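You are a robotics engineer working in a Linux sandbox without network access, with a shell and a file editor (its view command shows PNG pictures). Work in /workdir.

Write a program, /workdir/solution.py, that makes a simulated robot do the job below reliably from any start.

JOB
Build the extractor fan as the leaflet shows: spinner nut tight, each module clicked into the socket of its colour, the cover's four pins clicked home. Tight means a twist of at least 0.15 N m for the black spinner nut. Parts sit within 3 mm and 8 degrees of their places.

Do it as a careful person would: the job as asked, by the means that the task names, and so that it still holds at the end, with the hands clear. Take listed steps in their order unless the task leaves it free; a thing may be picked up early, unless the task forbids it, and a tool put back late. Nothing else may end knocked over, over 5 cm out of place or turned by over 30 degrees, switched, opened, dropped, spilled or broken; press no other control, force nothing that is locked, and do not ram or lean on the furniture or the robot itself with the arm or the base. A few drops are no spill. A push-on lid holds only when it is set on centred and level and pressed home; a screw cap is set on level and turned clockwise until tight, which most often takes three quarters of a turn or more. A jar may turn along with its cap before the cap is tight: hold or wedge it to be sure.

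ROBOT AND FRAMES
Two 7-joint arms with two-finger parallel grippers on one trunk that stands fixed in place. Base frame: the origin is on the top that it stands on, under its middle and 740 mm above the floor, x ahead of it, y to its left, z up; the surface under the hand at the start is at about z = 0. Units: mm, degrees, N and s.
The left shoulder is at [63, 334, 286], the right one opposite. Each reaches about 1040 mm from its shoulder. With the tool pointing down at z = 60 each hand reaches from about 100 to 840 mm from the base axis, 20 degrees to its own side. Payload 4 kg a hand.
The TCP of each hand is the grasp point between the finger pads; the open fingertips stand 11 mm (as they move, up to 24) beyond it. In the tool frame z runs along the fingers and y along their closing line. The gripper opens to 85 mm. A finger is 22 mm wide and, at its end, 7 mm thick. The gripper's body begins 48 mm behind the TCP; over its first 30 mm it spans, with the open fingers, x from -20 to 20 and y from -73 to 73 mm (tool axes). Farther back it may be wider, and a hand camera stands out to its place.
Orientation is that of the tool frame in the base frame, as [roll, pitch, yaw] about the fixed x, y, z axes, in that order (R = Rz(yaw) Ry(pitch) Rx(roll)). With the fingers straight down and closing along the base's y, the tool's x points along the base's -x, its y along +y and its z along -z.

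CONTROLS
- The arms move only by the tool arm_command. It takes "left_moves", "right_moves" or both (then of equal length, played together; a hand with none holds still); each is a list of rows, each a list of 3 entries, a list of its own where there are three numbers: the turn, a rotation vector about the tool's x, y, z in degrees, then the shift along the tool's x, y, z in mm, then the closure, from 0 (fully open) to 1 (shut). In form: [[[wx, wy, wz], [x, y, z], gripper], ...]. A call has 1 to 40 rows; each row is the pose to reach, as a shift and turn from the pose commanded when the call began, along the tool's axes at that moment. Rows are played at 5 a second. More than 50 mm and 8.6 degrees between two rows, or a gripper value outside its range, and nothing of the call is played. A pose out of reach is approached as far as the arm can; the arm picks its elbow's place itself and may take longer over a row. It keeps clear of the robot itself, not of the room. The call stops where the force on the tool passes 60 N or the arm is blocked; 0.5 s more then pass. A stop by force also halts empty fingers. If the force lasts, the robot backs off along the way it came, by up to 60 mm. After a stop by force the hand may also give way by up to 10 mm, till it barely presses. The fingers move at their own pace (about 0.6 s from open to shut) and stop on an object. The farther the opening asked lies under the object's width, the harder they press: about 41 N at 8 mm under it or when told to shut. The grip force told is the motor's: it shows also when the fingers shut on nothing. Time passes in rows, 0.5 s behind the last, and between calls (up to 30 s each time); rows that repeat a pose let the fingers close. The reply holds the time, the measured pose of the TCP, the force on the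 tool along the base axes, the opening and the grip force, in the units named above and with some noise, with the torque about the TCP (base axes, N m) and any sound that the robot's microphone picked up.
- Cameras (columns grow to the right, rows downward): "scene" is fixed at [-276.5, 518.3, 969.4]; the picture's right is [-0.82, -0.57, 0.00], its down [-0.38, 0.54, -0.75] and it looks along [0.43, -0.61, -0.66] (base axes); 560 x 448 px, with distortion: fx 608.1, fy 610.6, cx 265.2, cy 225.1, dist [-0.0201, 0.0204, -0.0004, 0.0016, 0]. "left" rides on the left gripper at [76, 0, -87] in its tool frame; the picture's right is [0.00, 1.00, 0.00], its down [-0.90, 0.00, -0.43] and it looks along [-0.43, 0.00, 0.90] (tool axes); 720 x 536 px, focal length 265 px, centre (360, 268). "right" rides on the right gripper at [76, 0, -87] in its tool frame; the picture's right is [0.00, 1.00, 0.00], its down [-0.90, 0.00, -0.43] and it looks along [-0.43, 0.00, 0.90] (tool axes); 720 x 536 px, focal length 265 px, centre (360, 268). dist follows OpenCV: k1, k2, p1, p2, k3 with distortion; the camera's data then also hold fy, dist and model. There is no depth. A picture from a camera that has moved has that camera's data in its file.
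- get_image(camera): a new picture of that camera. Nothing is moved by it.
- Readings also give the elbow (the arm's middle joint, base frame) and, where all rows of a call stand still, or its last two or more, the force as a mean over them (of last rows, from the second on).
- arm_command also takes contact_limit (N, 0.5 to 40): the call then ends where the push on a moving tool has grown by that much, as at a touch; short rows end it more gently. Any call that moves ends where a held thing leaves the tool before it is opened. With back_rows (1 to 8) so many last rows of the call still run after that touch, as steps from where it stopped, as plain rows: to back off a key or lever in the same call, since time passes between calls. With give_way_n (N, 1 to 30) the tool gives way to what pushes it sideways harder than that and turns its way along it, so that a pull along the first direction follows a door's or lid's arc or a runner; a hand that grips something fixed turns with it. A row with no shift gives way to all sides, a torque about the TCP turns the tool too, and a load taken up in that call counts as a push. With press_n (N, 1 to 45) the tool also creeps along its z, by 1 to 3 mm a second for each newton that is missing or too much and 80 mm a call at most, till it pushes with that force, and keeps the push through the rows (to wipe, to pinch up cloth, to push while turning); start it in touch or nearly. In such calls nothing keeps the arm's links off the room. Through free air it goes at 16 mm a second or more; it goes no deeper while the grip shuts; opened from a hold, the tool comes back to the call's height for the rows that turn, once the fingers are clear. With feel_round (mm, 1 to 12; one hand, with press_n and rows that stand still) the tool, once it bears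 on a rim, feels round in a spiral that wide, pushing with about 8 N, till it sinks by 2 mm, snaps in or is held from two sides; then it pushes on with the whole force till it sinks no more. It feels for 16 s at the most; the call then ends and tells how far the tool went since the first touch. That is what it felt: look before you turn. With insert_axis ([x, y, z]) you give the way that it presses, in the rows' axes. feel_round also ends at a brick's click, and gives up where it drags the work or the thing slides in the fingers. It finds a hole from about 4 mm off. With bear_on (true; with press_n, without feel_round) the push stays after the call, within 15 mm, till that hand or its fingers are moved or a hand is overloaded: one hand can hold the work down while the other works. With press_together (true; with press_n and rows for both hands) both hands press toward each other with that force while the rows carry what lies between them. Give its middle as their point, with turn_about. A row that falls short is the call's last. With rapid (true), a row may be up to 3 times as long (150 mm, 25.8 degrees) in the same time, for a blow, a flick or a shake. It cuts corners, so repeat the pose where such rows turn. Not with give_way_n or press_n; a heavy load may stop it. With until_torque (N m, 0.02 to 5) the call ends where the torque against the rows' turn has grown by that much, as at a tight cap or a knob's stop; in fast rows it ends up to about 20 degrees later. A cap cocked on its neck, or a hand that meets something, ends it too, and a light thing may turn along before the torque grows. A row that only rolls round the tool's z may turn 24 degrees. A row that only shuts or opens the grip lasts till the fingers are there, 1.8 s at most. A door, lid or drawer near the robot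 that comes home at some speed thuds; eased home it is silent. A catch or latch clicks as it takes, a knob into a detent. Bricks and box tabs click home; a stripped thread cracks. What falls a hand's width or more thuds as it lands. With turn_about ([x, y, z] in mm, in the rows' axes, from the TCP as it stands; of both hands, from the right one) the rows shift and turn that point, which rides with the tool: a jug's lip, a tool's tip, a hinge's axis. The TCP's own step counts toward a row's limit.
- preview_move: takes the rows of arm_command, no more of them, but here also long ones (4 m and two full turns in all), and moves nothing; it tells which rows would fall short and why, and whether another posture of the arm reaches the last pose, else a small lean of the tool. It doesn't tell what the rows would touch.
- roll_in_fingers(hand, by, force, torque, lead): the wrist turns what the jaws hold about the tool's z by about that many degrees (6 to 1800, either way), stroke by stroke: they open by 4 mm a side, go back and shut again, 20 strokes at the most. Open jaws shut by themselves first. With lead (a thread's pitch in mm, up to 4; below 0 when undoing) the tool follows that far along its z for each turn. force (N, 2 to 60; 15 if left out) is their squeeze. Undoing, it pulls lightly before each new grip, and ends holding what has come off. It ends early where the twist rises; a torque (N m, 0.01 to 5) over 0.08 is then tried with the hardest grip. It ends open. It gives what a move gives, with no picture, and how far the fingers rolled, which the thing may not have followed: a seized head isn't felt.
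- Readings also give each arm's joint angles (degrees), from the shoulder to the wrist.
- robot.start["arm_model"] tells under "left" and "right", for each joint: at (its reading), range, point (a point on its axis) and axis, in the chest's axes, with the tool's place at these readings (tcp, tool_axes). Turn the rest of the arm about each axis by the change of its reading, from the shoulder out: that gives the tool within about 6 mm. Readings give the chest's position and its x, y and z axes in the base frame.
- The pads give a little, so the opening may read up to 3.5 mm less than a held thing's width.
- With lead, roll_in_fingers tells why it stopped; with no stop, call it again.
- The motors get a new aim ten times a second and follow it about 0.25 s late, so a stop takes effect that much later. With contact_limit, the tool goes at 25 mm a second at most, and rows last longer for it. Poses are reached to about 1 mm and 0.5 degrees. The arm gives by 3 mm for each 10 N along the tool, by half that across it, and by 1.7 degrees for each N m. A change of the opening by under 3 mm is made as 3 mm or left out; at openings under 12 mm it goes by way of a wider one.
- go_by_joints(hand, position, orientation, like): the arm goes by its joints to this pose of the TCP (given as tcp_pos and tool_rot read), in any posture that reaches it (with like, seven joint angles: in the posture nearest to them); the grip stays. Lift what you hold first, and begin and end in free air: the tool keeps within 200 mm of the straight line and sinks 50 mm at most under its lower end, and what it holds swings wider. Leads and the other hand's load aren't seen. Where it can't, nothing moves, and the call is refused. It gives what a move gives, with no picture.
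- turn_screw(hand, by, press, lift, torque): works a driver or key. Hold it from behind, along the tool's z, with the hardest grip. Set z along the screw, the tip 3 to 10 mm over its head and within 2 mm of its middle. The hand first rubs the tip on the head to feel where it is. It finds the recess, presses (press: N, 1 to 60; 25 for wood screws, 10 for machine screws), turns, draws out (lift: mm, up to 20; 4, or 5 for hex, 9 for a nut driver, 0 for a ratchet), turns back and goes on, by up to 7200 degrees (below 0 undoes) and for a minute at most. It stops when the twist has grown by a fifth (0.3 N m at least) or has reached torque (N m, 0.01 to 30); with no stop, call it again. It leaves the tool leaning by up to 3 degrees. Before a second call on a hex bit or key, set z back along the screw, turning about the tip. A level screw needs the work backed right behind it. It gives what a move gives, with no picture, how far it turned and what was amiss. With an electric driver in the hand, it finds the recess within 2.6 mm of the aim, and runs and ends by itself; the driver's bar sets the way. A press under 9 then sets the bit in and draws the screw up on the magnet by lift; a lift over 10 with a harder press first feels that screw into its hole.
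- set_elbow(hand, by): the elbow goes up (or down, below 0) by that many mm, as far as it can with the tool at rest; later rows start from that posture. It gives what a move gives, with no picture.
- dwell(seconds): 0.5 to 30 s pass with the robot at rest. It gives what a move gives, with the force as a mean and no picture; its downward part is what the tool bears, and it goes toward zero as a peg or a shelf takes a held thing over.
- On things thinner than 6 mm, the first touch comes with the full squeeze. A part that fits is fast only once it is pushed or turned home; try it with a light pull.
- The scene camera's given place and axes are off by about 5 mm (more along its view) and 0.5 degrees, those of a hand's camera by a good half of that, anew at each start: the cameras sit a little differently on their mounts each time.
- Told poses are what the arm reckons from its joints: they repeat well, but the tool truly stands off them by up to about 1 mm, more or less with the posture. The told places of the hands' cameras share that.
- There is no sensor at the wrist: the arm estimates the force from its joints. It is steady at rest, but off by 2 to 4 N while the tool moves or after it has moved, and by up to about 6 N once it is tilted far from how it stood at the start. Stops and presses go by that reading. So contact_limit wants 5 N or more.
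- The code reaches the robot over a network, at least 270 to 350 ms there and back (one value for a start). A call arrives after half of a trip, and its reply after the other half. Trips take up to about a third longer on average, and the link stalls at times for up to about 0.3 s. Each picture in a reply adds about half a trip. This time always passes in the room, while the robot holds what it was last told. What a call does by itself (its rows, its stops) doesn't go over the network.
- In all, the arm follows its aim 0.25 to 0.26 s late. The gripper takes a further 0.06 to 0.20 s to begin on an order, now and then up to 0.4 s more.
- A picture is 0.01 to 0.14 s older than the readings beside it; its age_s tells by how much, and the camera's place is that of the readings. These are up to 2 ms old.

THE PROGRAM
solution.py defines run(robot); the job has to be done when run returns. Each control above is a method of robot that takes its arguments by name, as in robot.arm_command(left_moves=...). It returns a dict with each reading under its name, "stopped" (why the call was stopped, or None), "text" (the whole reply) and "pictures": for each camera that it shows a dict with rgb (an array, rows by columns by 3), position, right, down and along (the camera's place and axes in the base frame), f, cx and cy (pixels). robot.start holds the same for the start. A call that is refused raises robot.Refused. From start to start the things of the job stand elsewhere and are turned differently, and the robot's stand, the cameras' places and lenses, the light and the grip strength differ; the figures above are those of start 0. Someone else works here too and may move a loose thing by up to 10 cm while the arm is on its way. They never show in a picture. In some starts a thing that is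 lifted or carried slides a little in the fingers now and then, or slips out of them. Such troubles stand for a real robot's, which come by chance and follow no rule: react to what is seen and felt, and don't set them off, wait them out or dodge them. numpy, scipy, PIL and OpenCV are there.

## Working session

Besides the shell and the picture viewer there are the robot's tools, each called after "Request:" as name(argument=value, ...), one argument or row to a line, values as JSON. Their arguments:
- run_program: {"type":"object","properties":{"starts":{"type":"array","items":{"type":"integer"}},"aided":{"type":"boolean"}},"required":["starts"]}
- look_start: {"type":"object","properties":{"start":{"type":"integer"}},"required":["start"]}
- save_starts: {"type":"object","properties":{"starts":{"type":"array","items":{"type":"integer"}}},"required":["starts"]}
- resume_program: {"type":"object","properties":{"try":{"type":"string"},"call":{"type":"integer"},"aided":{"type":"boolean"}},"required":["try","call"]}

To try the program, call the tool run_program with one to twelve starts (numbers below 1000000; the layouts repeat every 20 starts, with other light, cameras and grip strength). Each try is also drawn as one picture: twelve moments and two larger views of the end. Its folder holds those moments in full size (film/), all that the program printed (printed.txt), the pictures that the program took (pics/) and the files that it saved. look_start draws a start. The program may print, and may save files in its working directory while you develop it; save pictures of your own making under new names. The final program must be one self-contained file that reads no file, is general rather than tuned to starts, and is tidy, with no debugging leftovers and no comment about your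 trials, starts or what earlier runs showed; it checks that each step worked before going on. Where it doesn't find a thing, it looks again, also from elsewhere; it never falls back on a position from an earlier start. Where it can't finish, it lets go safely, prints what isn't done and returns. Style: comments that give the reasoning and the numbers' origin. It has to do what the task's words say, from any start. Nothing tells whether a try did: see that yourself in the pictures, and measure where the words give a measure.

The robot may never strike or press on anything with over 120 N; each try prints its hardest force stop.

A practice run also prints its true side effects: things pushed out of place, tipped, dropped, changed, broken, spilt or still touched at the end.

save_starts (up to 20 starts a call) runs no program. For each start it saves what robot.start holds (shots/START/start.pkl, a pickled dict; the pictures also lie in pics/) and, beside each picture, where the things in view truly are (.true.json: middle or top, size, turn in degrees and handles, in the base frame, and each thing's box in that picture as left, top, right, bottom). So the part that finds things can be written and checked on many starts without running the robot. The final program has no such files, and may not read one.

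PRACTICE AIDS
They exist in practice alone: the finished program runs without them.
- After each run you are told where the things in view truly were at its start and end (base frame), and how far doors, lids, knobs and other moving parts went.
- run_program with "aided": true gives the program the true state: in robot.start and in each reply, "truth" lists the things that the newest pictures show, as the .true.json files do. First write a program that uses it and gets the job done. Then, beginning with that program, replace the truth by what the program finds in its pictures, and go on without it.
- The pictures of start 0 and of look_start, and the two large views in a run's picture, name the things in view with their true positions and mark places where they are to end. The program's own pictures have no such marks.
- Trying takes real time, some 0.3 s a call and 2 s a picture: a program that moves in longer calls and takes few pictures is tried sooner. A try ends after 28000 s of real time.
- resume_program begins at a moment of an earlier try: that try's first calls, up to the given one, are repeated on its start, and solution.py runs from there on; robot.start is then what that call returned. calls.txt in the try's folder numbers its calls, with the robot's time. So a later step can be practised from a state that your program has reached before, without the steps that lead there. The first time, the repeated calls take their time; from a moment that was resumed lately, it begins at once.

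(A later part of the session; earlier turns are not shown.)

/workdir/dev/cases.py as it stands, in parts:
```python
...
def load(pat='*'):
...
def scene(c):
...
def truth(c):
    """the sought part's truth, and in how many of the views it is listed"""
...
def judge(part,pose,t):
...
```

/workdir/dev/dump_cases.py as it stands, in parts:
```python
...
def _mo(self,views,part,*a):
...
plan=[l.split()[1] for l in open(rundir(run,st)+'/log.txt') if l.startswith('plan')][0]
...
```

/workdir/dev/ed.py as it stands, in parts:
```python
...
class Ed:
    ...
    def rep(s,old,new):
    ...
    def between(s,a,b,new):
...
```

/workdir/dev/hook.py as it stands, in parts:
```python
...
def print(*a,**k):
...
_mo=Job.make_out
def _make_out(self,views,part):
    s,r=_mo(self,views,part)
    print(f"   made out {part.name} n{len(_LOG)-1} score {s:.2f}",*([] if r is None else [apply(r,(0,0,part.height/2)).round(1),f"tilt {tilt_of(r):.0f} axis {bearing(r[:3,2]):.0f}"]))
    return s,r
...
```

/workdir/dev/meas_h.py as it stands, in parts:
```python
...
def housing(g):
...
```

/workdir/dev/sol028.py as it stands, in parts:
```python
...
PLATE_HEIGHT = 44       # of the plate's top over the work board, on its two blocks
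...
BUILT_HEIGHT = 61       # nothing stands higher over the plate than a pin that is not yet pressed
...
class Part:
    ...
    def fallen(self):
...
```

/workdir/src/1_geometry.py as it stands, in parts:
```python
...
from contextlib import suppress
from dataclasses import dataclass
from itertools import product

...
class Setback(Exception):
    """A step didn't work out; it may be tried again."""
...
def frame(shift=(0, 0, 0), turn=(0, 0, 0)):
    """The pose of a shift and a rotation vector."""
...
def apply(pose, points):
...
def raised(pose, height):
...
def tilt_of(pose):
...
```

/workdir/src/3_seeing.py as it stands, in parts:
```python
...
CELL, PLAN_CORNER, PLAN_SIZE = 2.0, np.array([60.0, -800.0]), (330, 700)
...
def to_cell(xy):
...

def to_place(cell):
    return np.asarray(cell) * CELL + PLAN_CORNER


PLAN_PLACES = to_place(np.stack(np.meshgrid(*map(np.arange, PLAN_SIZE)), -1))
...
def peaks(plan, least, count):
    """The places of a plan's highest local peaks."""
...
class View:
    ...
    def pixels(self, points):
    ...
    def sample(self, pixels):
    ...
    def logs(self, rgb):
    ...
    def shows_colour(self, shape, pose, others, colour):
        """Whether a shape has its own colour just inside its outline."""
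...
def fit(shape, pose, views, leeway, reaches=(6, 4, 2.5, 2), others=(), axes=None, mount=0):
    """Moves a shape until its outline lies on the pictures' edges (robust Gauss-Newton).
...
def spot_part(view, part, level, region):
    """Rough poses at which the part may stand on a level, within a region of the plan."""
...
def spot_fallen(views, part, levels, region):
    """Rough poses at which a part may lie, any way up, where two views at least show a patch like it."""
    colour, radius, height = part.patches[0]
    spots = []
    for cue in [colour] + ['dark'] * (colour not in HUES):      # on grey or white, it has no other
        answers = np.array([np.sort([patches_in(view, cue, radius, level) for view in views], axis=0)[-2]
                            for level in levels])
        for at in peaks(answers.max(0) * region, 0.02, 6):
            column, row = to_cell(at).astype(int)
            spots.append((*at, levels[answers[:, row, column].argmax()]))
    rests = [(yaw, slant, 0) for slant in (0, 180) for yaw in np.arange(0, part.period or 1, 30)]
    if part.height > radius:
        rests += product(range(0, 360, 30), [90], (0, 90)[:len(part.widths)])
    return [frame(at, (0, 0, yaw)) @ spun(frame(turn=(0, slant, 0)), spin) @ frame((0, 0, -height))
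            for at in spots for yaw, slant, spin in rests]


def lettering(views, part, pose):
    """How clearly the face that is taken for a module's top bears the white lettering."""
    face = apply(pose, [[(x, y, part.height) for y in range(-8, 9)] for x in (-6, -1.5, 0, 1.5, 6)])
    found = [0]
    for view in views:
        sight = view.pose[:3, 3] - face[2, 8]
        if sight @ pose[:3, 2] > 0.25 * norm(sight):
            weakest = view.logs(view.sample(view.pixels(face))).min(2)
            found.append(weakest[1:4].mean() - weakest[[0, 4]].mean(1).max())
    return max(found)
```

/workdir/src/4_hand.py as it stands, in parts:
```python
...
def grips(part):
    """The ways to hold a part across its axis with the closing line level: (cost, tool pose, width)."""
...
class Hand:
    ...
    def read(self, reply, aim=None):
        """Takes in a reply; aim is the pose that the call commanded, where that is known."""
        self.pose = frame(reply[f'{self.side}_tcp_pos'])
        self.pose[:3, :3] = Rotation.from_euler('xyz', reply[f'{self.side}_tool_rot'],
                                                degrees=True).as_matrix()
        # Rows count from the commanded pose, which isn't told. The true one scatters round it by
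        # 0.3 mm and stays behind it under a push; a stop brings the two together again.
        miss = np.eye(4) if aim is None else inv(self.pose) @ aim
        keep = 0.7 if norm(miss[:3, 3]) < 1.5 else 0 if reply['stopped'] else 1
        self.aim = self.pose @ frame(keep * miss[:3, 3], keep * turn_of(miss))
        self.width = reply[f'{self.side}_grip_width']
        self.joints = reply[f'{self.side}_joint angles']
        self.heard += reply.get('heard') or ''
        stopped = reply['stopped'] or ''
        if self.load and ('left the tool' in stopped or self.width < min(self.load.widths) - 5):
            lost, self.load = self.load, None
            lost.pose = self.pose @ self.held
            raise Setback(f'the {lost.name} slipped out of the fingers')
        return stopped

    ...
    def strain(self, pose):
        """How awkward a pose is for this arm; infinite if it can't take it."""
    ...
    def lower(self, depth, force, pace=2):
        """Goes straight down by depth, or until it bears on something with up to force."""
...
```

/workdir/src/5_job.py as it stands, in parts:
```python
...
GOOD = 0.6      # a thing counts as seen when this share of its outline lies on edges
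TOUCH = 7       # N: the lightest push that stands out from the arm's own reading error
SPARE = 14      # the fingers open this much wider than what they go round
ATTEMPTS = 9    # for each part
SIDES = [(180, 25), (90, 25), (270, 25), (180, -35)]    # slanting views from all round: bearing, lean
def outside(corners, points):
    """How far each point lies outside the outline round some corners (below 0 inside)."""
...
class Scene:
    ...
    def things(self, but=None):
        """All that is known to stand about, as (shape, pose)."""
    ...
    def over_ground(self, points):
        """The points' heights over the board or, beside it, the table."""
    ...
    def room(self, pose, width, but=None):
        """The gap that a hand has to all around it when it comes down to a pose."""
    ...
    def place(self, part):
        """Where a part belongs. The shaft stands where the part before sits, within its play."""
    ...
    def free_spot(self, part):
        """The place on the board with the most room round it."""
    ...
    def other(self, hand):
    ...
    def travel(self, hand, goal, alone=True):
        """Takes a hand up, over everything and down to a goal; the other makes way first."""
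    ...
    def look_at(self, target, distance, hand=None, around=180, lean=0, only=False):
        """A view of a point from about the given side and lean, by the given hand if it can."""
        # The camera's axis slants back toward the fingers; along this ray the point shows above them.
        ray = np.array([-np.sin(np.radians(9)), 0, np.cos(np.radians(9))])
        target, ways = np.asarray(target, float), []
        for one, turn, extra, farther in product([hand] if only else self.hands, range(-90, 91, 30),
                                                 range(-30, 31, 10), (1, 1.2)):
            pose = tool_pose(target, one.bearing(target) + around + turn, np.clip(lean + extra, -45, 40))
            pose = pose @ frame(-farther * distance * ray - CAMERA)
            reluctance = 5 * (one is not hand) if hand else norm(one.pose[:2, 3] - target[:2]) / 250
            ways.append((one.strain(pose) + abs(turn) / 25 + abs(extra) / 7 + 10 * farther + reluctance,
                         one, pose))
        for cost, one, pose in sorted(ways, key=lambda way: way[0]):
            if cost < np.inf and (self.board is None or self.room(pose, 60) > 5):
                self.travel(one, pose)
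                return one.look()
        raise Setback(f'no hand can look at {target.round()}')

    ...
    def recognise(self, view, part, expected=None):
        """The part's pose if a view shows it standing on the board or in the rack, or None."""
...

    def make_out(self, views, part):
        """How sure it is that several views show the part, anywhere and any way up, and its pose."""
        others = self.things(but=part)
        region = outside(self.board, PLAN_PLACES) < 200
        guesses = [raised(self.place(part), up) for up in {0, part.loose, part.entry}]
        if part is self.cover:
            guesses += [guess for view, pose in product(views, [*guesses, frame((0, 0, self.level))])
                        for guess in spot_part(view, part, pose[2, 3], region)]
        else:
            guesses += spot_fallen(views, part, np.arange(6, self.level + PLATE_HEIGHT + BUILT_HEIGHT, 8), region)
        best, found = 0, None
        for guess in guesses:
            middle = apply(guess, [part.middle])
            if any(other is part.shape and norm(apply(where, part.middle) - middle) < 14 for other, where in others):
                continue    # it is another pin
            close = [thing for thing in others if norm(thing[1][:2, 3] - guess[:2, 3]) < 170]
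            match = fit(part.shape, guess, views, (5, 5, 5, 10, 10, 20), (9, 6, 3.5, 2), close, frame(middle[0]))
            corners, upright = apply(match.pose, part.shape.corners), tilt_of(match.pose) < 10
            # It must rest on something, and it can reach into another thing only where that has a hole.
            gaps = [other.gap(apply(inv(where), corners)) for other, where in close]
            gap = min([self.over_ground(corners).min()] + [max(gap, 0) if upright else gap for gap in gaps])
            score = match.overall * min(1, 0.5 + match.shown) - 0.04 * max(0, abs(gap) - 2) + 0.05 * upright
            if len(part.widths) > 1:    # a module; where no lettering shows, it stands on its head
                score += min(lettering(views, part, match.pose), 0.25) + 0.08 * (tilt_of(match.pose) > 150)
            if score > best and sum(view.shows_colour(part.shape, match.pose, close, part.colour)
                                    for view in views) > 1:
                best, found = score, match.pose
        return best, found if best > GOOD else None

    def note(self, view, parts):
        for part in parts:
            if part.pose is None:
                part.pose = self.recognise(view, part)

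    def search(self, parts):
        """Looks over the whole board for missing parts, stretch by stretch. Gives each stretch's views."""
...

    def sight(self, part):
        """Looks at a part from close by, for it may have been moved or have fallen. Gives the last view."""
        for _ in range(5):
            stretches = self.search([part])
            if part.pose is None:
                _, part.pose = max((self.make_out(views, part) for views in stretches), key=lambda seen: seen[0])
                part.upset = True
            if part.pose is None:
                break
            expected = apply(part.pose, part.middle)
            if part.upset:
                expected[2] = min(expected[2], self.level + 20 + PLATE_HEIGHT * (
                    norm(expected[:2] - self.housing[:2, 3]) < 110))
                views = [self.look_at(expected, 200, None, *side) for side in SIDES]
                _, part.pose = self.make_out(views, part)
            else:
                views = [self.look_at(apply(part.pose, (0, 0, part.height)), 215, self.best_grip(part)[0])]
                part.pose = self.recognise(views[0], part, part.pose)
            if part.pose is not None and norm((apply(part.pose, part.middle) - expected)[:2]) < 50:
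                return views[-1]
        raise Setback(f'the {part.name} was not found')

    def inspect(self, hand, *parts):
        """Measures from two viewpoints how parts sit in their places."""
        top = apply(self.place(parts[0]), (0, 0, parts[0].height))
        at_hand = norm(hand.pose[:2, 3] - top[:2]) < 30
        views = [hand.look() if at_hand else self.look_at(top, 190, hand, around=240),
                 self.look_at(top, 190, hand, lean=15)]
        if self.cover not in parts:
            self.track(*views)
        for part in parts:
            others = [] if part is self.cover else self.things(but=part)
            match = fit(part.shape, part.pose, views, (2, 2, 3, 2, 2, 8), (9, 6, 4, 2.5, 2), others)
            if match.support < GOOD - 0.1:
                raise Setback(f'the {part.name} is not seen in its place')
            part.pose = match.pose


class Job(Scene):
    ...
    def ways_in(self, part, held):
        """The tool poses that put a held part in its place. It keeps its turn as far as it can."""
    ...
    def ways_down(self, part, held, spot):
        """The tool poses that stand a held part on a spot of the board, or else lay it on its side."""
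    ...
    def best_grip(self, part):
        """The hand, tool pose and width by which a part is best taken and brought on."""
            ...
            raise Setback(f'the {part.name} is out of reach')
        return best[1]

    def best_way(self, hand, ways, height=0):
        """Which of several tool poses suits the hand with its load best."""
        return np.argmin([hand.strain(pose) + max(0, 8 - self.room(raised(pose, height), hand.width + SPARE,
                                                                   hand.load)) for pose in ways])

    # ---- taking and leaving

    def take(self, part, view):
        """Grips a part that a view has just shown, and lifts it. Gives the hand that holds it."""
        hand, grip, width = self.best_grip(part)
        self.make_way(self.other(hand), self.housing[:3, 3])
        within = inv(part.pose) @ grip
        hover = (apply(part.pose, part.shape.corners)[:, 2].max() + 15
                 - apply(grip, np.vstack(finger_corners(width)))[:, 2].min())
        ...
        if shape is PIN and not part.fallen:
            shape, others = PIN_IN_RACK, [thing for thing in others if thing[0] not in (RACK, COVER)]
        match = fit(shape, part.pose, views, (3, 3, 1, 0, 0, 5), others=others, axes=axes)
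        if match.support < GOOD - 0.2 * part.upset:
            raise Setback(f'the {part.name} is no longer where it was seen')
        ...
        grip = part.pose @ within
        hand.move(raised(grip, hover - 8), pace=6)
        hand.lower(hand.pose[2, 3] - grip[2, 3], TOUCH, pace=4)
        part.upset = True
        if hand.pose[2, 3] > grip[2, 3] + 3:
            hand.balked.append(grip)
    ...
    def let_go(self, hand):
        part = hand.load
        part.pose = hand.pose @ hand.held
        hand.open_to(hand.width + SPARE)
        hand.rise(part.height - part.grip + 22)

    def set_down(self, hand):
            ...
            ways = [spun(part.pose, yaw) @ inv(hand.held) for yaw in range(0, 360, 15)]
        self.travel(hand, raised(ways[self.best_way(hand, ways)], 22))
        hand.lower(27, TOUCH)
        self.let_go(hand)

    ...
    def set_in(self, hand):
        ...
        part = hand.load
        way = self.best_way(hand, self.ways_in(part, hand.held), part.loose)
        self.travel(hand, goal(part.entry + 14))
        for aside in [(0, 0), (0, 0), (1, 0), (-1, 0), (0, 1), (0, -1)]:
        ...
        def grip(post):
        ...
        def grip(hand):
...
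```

```bash
cd /workdir/dev; cp -r ../src src_028; cat > e30.py <<'EOF'
from ed import Ed
with Ed('1_geometry.py') as e:
    e.rep('from dataclasses import dataclass\n','from dataclasses import dataclass, replace\n')
with Ed('4_hand.py') as e:
    e.rep('''            lost.pose = self.pose @ self.held
''','''            # It is looked for under the hand, standing as it stood before.
            lost.pose = frame((*(self.pose @ self.held - lost.pose)[:2, 3], 0)) @ lost.pose
''')
with Ed('3_seeing.py') as e:
    e.rep('''def to_place(cell):''','''def plan_value(plan, xy):
    column, row = np.clip(to_cell(xy), 0, np.subtract(PLAN_SIZE, 1)).astype(int)
    return plan[..., row, column]


def to_place(cell):''')
    e.rep('''        for at in peaks(answers.max(0) * region, 0.02, 6):
            column, row = to_cell(at).astype(int)
            spots.append((*at, levels[answers[:, row, column].argmax()]))
''','''        spots += [(*at, levels[plan_value(answers, at).argmax()])
                  for at in peaks(answers.max(0) * region, 0.02, 10)]
''')
    e.between('def lettering(',None,'''def lettering(views, part, pose):
    """1 if the face that is taken for a module's top bears the white lettering, -1 if it is blank, else 0."""
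    face = apply(pose, [[(x, y, part.height) for y in range(-8, 9)] for x in (-6, -1.5, 0, 1.5, 6)])
    verdict = 0
    for view in views:
        sight = view.pose[:3, 3] - face[2, 8]
        facing = sight @ pose[:3, 2] / norm(sight)
        weakest = view.logs(view.sample(view.pixels(face))).min(2)
        # The white lifts the weakest colour along the face's middle by 0.2 or more.
        if facing > 0.25 and weakest[1:4].mean() - weakest[[0, 4]].mean(1).max() > 0.12:
            return 1
        if facing > 0.4:
            verdict = -1
    return verdict
''')
with Ed('5_job.py') as e:
    e.rep('ATTEMPTS = 9    # for each part','ATTEMPTS = 12   # for each part')
    e.rep("range(-30, 31, 10), (1, 1.2)):","range(-30, 31, 10), (1, 1.2, 1.5)):")
    e.between('    def make_out(','    def note(','''    def make_out(self, views, part, region):
        """How sure it is that several views show the part, any way up in a region, and its pose."""
        others, before = self.things(but=part), [] if part.pose is None else [part.pose]
        guesses = [raised(self.place(part), up) for up in {0, part.loose, part.entry}]
        if part is self.cover:
            guesses += [guess for view, pose in product(views, [*guesses, frame((0, 0, self.level))])
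                        for guess in spot_part(view, part, pose[2, 3], region)]
        else:
            guesses += spot_fallen(views, part, np.arange(6, self.level + PLATE_HEIGHT + BUILT_HEIGHT, 8), region)
        best, found = 0, None
        for guess in guesses + before:
            middle = apply(guess, part.middle)
            if not plan_value(region, middle) or any(
                    other is part.shape and norm(apply(where, part.middle) - middle) < 14 for other, where in others):
                continue    # it is out of the region, or it is another pin
            close = [thing for thing in others if norm(thing[1][:2, 3] - guess[:2, 3]) < 170]
            match = fit(part.shape, guess, views, (5, 5, 5, 10, 10, 20), (9, 6, 3.5, 2), close, frame(middle))
            corners, tilt = apply(match.pose, part.shape.corners), tilt_of(match.pose)
            # It must rest on something, and it can reach into another thing only where that has a hole.
            gaps = [other.gap(apply(inv(where), corners)) for other, where in close]
            gap = min([self.over_ground(corners).min()] + [max(gap, 0) if tilt < 35 else gap for gap in gaps])
            score = match.overall * min(1, 0.5 + match.shown) - 0.04 * max(0, abs(gap) - 2) + 0.05 * (tilt < 10)
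            # Its two ends look much alike, so it counts that it lies as it was left.
            score += sum(0.1 for pose in before
                         if pose[:3, 2] @ match.pose[:3, 2] > 0.8 and norm((pose - match.pose)[:2, 3]) < 25)
            if len(part.widths) > 1:    # a module
                score += 0.2 * lettering(views, part, match.pose)
            if score > best and sum(view.shows_colour(part.shape, match.pose, close, part.colour)
                                    for view in views) > 1:
                best, found = score, match.pose
        return best, found

    def examine(self, part):
        """Makes out from all sides how a part lies that has been handled. Gives the region looked at."""
        target = apply(part.pose, part.middle)
        if norm(target[:2] - self.housing[:2, 3]) < 110:
            target[2] = max(target[2], self.housing[2, 3] + 20)
        # One hand takes all the views, for the two arms disagree by a millimetre or two.
        hand = min(self.hands, key=lambda hand: norm(hand.shoulder - target))
        views = [self.look_at(target, 190 + part.patches[0][1], hand, *side, only=True) for side in SIDES]
        region = norm(PLAN_PLACES - target[:2], axis=-1) < 90
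        score, pose = self.make_out(views, part, region)
        part.pose = pose if score > GOOD else None
        return region

''')
    e.between('    def sight(','    def inspect(','''    def sight(self, part):
        """Finds a part anew, for it may have been moved or have fallen. Gives a close view of it."""
        unseen = outside(self.board, PLAN_PLACES) < 200
        for _ in range(4):
            stretches = self.search([part])
            if part.pose is None:
                part.upset = True
                _, part.pose = max((self.make_out(views, part, unseen) for views in stretches),
                                   key=lambda seen: seen[0])
            if part.pose is not None and part.upset:
                unseen &= ~self.examine(part)
            if part.pose is not None:
                expected = apply(part.pose, (0, 0, part.height))
                view = self.look_at(expected, 215, self.best_grip(part)[0], only=True)
                if part.upset:
                    return view
                part.pose = self.recognise(view, part, part.pose)
                if part.pose is not None and norm(part.pose[:2, 3] - expected[:2]) < 50:
                    return view
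        raise Setback(f'the {part.name} was not found')

''')
    e.between('    def best_way(','    # ---- taking and leaving','''    def awkwardness(self, hand, pose):
        """How ill a tool pose suits a hand with its load."""
        return hand.strain(pose) + max(0, 8 - self.room(pose, hand.width + SPARE, hand.load))

''')
    e.rep('''        hand.lower(hand.pose[2, 3] - grip[2, 3], TOUCH, pace=4)
''','''        # The tips must pass the middle of what lies on its side, or it squirts out.
        hand.lower(hand.pose[2, 3] - grip[2, 3] + 4 * part.fallen, TOUCH, pace=4)
''')
    e.rep('''        part = hand.load
        ways = self.ways_down(part, hand.held, self.free_spot(part))
''','''        def next_grip(way):
            return min(cost + one.strain(grip) for (cost, grip, _), one
                       in product(grips(replace(part, pose=way @ hand.held)), self.hands))

        part = hand.load
        ways = self.ways_down(part, hand.held, self.free_spot(part))
''')
    e.rep('''        self.travel(hand, raised(ways[self.best_way(hand, ways)], 22))
''','''        self.travel(hand, raised(min(ways, key=lambda way: self.awkwardness(hand, way) + next_grip(way)), 22))
''')
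    e.rep('''        way = self.best_way(hand, self.ways_in(part, hand.held), part.loose)
''','''        way = np.argmin([self.awkwardness(hand, raised(pose, part.loose)) for pose in self.ways_in(part, hand.held)])
''')
s=open('hook.py').read()
s=s.replace("def _make_out(self,views,part):\n    s,r=_mo(self,views,part)","def _make_out(self,views,part,region):\n    s,r=_mo(self,views,part,region)")
open('hook.py','w').write(s)
EOF
python e30.py && ./build.sh; sed -n 1,40p off.py; cat dump_cases.py
```

```text
1493 solution.py
"""offline helpers"""
import sys,glob,json,pickle,os
sys.path.insert(0,'/workdir/dev')
import numpy as np,cv2
import sol
from sol import *
from common import save,grid,crop
def rundir(run,st='*'): return glob.glob(f'/workdir/runs/{run:03d}_start{st}')[0]
def pics(run,st='*'):
    out=[]
    for f in sorted(glob.glob(rundir(run,st)+'/pics/*.png'),key=lambda f:int(os.path.basename(f).split('_')[0])):
        if os.path.basename(f).startswith('000'): continue
        p=json.load(open(f[:-4]+'.json'));p['rgb']=cv2.imread(f)[...,::-1].copy();p['side']=f[:-4].split('_')[-1];out.append(p)
    return out
CAM=frame(CAMERA);a=np.arcsin(0.43);CAM[:3,:3]=np.transpose([[0,1,0],[-np.cos(a),0,-np.sin(a)],[-np.sin(a),0,np.cos(a)]])
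def mkview(p,mount=np.eye(4),width=85):
    v=View(p,np.eye(4),[]);tool=v.pose@inv(CAM);v.tool=tool
    v.hides=[(Shape([('plain',c) for c in finger_corners(width)]),tool)];v.pose=v.pose@mount
    return v
def draw(v,things,k=4,box=None,others=(),reach=2):
    pts=np.vstack([v.pixels(apply(w,s.corners)) for s,w in things])
    if box is None:
        box=[*np.maximum(pts.min(0)-15,0).astype(int),*np.minimum(pts.max(0)+15,(720,536)).astype(int)]
    im=crop(np.uint8(v.rgb),box,k).copy()
    for s,w in things:
        P,o,st,sh=v.visible_outline(s,w,others)
        if len(P)==0: continue
        off,ok,_=v.edges(P,o,st,reach)
        for q,f,c in zip((v.pixels(P)-box[:2]+0.5)*k-0.5,off,ok):
            cv2.circle(im,tuple(np.round(q).astype(int).tolist()),1,(0,255,0) if c and abs(f)<1 else (255,0,255) if c else (255,255,0),-1)
    return im
def show(m): return f"sup {m.support:.2f} shown {m.shown:.2f} at {m.pose[:3,3].round(1)} yaw {yaw_of(m.pose):.1f} tilt {tilt_of(m.pose):.1f} mount {m.mount[:3,3].round(1)} {turn_of(m.mount).round(2)}"
def cost_of(shape,groups,leeway=(2,2,0,0,0,2)):
    tot=[]
    for pose,views,oth in groups:
        m=fit(shape,pose,views,leeway,(3,2),oth)
        for v in views:
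            p,o,s,_=v.visible_outline(shape,m.pose,oth)
            if len(p)<10: continue
            off,ok,_=v.edges(p,o,s,2.5)
"""dump_cases.py run start : replays a drop experiment and stores every make_out call"""
from off import *
import random,io,contextlib
run,st=int(sys.argv[1]),int(sys.argv[2]);L=log(run,st);R=Replay(L);cases=[]
look=Hand.look
def _look(self):
    v=look(self);v.n=R.n;return v
Hand.look=_look
mo=Job.make_out
def _mo(self,views,part,*a):
    state=dict(housing=self.housing,rack=self.rack,board=self.board,level=self.level,parts=[(p.pose,p.seat) for p in self.parts],part=self.parts.index(part),
      views=[(v.n,v.pose.copy(),v.tint,v.hides[0][1]) for v in views],n=R.n,run=run,st=st,args=a)
    s,r=mo(self,views,part,*a);state['got']=(s,r);cases.append(state);return s,r
Job.make_out=_mo
plan=[l.split()[1] for l in open(rundir(run,st)+'/log.txt') if l.startswith('plan')][0]
src=open('exp_drop.py').read()
j=Job(R);sol.ATTEMPTS=int(src.split('ATTEMPTS=')[1].split()[0])
first,drops=eval(src.split('first,drops=')[1].split('\n')[0])
P={p.name.split()[0] if p.shape is not PIN else p.name[-1]:p for p in j.parts}
try:
  with contextlib.redirect_stdout(io.StringIO()):
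    j.persist('survey',lambda a:j.survey())
    for n in first+drops:
        part=P[n];ok=j.persist(part.name,lambda attempt:j.fit_part(part,attempt%2==0))
        if not ok:
            if n in('motor','impeller','cover'): break
            try: j.recover()
            except Setback: pass
except Done: pass
print(st,'replayed',R.n,'of',len(L)-1,'cases',len(cases))
pickle.dump(cases,open(f'cases/{run}_{st}.pkl','wb'))
```

```bash
cd /workdir/dev; cat > t23.py <<'EOF'
from cases import *
import time,collections
from multiprocessing import Pool
C=list(load())
def one(i):
    c=C[i];t,k=truth(c)
    j,part,views=scene(c);close=part.pose is not None
    if not close and k<2: return None
    region=norm(PLAN_PLACES-apply(part.pose,part.middle)[:2],axis=-1)<90 if close else outside(j.board,PLAN_PLACES)<200
    t0=time.time();s,r=j.make_out(views,part,region)
    inreg=t is not None and bool(plan_value(region,np.array(t['centre'])))
    if close and s<=GOOD: r=None
    return i,c['st'],part.name,'close' if close else 'wide',k,inreg,t and (t['centre'],t['tilt']),round(s,2),judge(part,r,t),'was',judge(part,c['got'][1],t),round(time.time()-t0)
if __name__=='__main__':
    n=collections.Counter()
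    with Pool(2) as p:
        for o in p.imap(one,range(len(C))):
            if o is None: continue
            n[(o[3],o[5],o[8].split()[0])]+=1
            if (o[8]!='ok' and (o[5] or o[8]!='none')): print(*o,flush=True)
    print(sorted(n.items()))
EOF
OMP_NUM_THREADS=1 timeout 570 python t23.py
```

```text
7 21 green module wide 4 True ([280.0, -178.0, 66.0], 88) 0 none was none 2
14 21 green module wide 4 True ([279.0, -179.0, 66.0], 88) 0.35 WRONG 101mm 75deg was none 2
16 21 green module wide 4 True ([279.0, -179.0, 66.0], 88) 0.67 WRONG 5mm 6deg was WRONG 5mm 6deg 4
18 21 green module wide 4 True ([279.0, -179.0, 66.0], 88) 0 none was none 2
20 21 green module wide 4 True ([279.0, -179.0, 66.0], 88) 0.61 WRONG 8mm 11deg was none 3
38 23 motor close 4 True ([256.0, -222.0, 37.0], 105) 0.21 none was none 7
39 23 motor wide 4 True ([256.0, -222.0, 37.0], 105) 0.21 WRONG 136mm 96deg was none 6
41 23 motor wide 4 True ([256.0, -222.0, 37.0], 105) 0.24 WRONG 400mm 5deg was none 8
42 23 motor wide 4 True ([256.0, -222.0, 37.0], 105) 0.21 WRONG 136mm 101deg was none 6
44 23 motor wide 4 True ([256.0, -222.0, 37.0], 105) 0.18 WRONG 95mm 100deg was none 8
45 23 motor wide 4 True ([256.0, -222.0, 37.0], 105) 0.18 WRONG 129mm 21deg was none 6
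47 23 motor wide 4 True ([256.0, -222.0, 37.0], 105) 0.2 WRONG 488mm 17deg was none 7
48 23 motor wide 4 True ([256.0, -222.0, 37.0], 105) 0.17 WRONG 135mm 97deg was none 6
50 23 motor wide 4 True ([256.0, -222.0, 37.0], 105) 0.18 WRONG 105mm 0deg was none 8
51 23 motor wide 4 True ([256.0, -222.0, 37.0], 105) 0.19 WRONG 136mm 97deg was none 6
53 23 motor wide 4 True ([256.0, -222.0, 37.0], 105) 0.26 WRONG 400mm 7deg was none 8
60 24 pin 2 wide 4 True ([324.0, -431.0, 18.0], 90) 0.68 WRONG 210mm 89deg was WRONG 210mm 89deg 7
61 24 pin 2 wide 4 True ([324.0, -431.0, 18.0], 90) 0.6 WRONG 431mm 77deg was none 9
88 24 pin 4 close 8 False ([200.0, -486.0, 35.0], 29) 0.99 WRONG 132mm 28deg was WRONG 132mm 28deg 7
90 26 pin 2 close 4 True ([252.0, -135.0, 106.0], 180) 1.04 WRONG 15mm 179deg was none 8
96 26 pin 2 wide 4 True ([252.0, -135.0, 106.0], 180) 0.53 WRONG 377mm 93deg was none 7
97 26 pin 2 wide 4 True ([252.0, -135.0, 106.0], 180) 0.54 WRONG 194mm 89deg was none 6
98 26 pin 2 wide 4 True ([252.0, -135.0, 106.0], 180) 0.59 WRONG 213mm 8deg was none 9
101 26 pin 2 wide 4 True ([252.0, -135.0, 106.0], 180) 0.5 WRONG 362mm 80deg was none 6
102 26 pin 2 wide 4 True ([252.0, -135.0, 106.0], 180) 0.52 WRONG 120mm 175deg was none 6
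103 26 pin 2 wide 4 True ([252.0, -135.0, 106.0], 180) 0.5 WRONG 214mm 8deg was none 9
104 26 pin 2 wide 4 True ([252.0, -135.0, 106.0], 180) 0.52 WRONG 362mm 83deg was none 7
105 26 pin 2 wide 4 True ([252.0, -135.0, 106.0], 180) 0.5 WRONG 117mm 174deg was none 6
106 26 pin 2 wide 4 True ([252.0, -135.0, 106.0], 180) 0.56 WRONG 212mm 3deg was none 9
108 26 pin 2 wide 4 True ([252.0, -135.0, 106.0], 180) 0.55 WRONG 363mm 93deg was none 6
109 26 pin 2 wide 4 True ([252.0, -135.0, 106.0], 180) 0.61 WRONG 123mm 175deg was none 6
110 26 pin 2 wide 4 True ([252.0, -135.0, 106.0], 180) 0.62 WRONG 213mm 4deg was none 9
121 28 pin 2 close 4 True ([266.0, -326.0, 23.0], 180) 0.51 none was none 6
131 29 red module close 4 False ([310.0, -110.0, 18.0], 90) 0.73 WRONG 10mm 0deg was WRONG 4mm 0deg 5
153 30 pin 4 close 4 True ([160.0, -403.0, 9.0], 90) 0.48 none was none 6
163 30 pin 4 wide 4 True ([160.0, -403.0, 9.0], 90) 0.57 WRONG 4mm 21deg was none 5
165 30 pin 4 wide 4 True ([160.0, -403.0, 9.0], 90) 0.07 WRONG 396mm 2deg was none 8
169 30 pin 4 wide 4 True ([160.0, -403.0, 9.0], 90) 0.6 WRONG 3mm 24deg was none 6
171 30 pin 4 wide 4 True ([160.0, -403.0, 9.0], 90) 0.17 WRONG 408mm 11deg was none 7
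180 31 orange module close 4 True ([204.0, -156.0, 67.0], 60) 0.67 WRONG 2mm 43deg was WRONG 2mm 43deg 4
181 31 orange module close 4 True ([204.0, -156.0, 67.0], 60) 0.83 WRONG 1mm 59deg was WRONG 1mm 59deg 3
```

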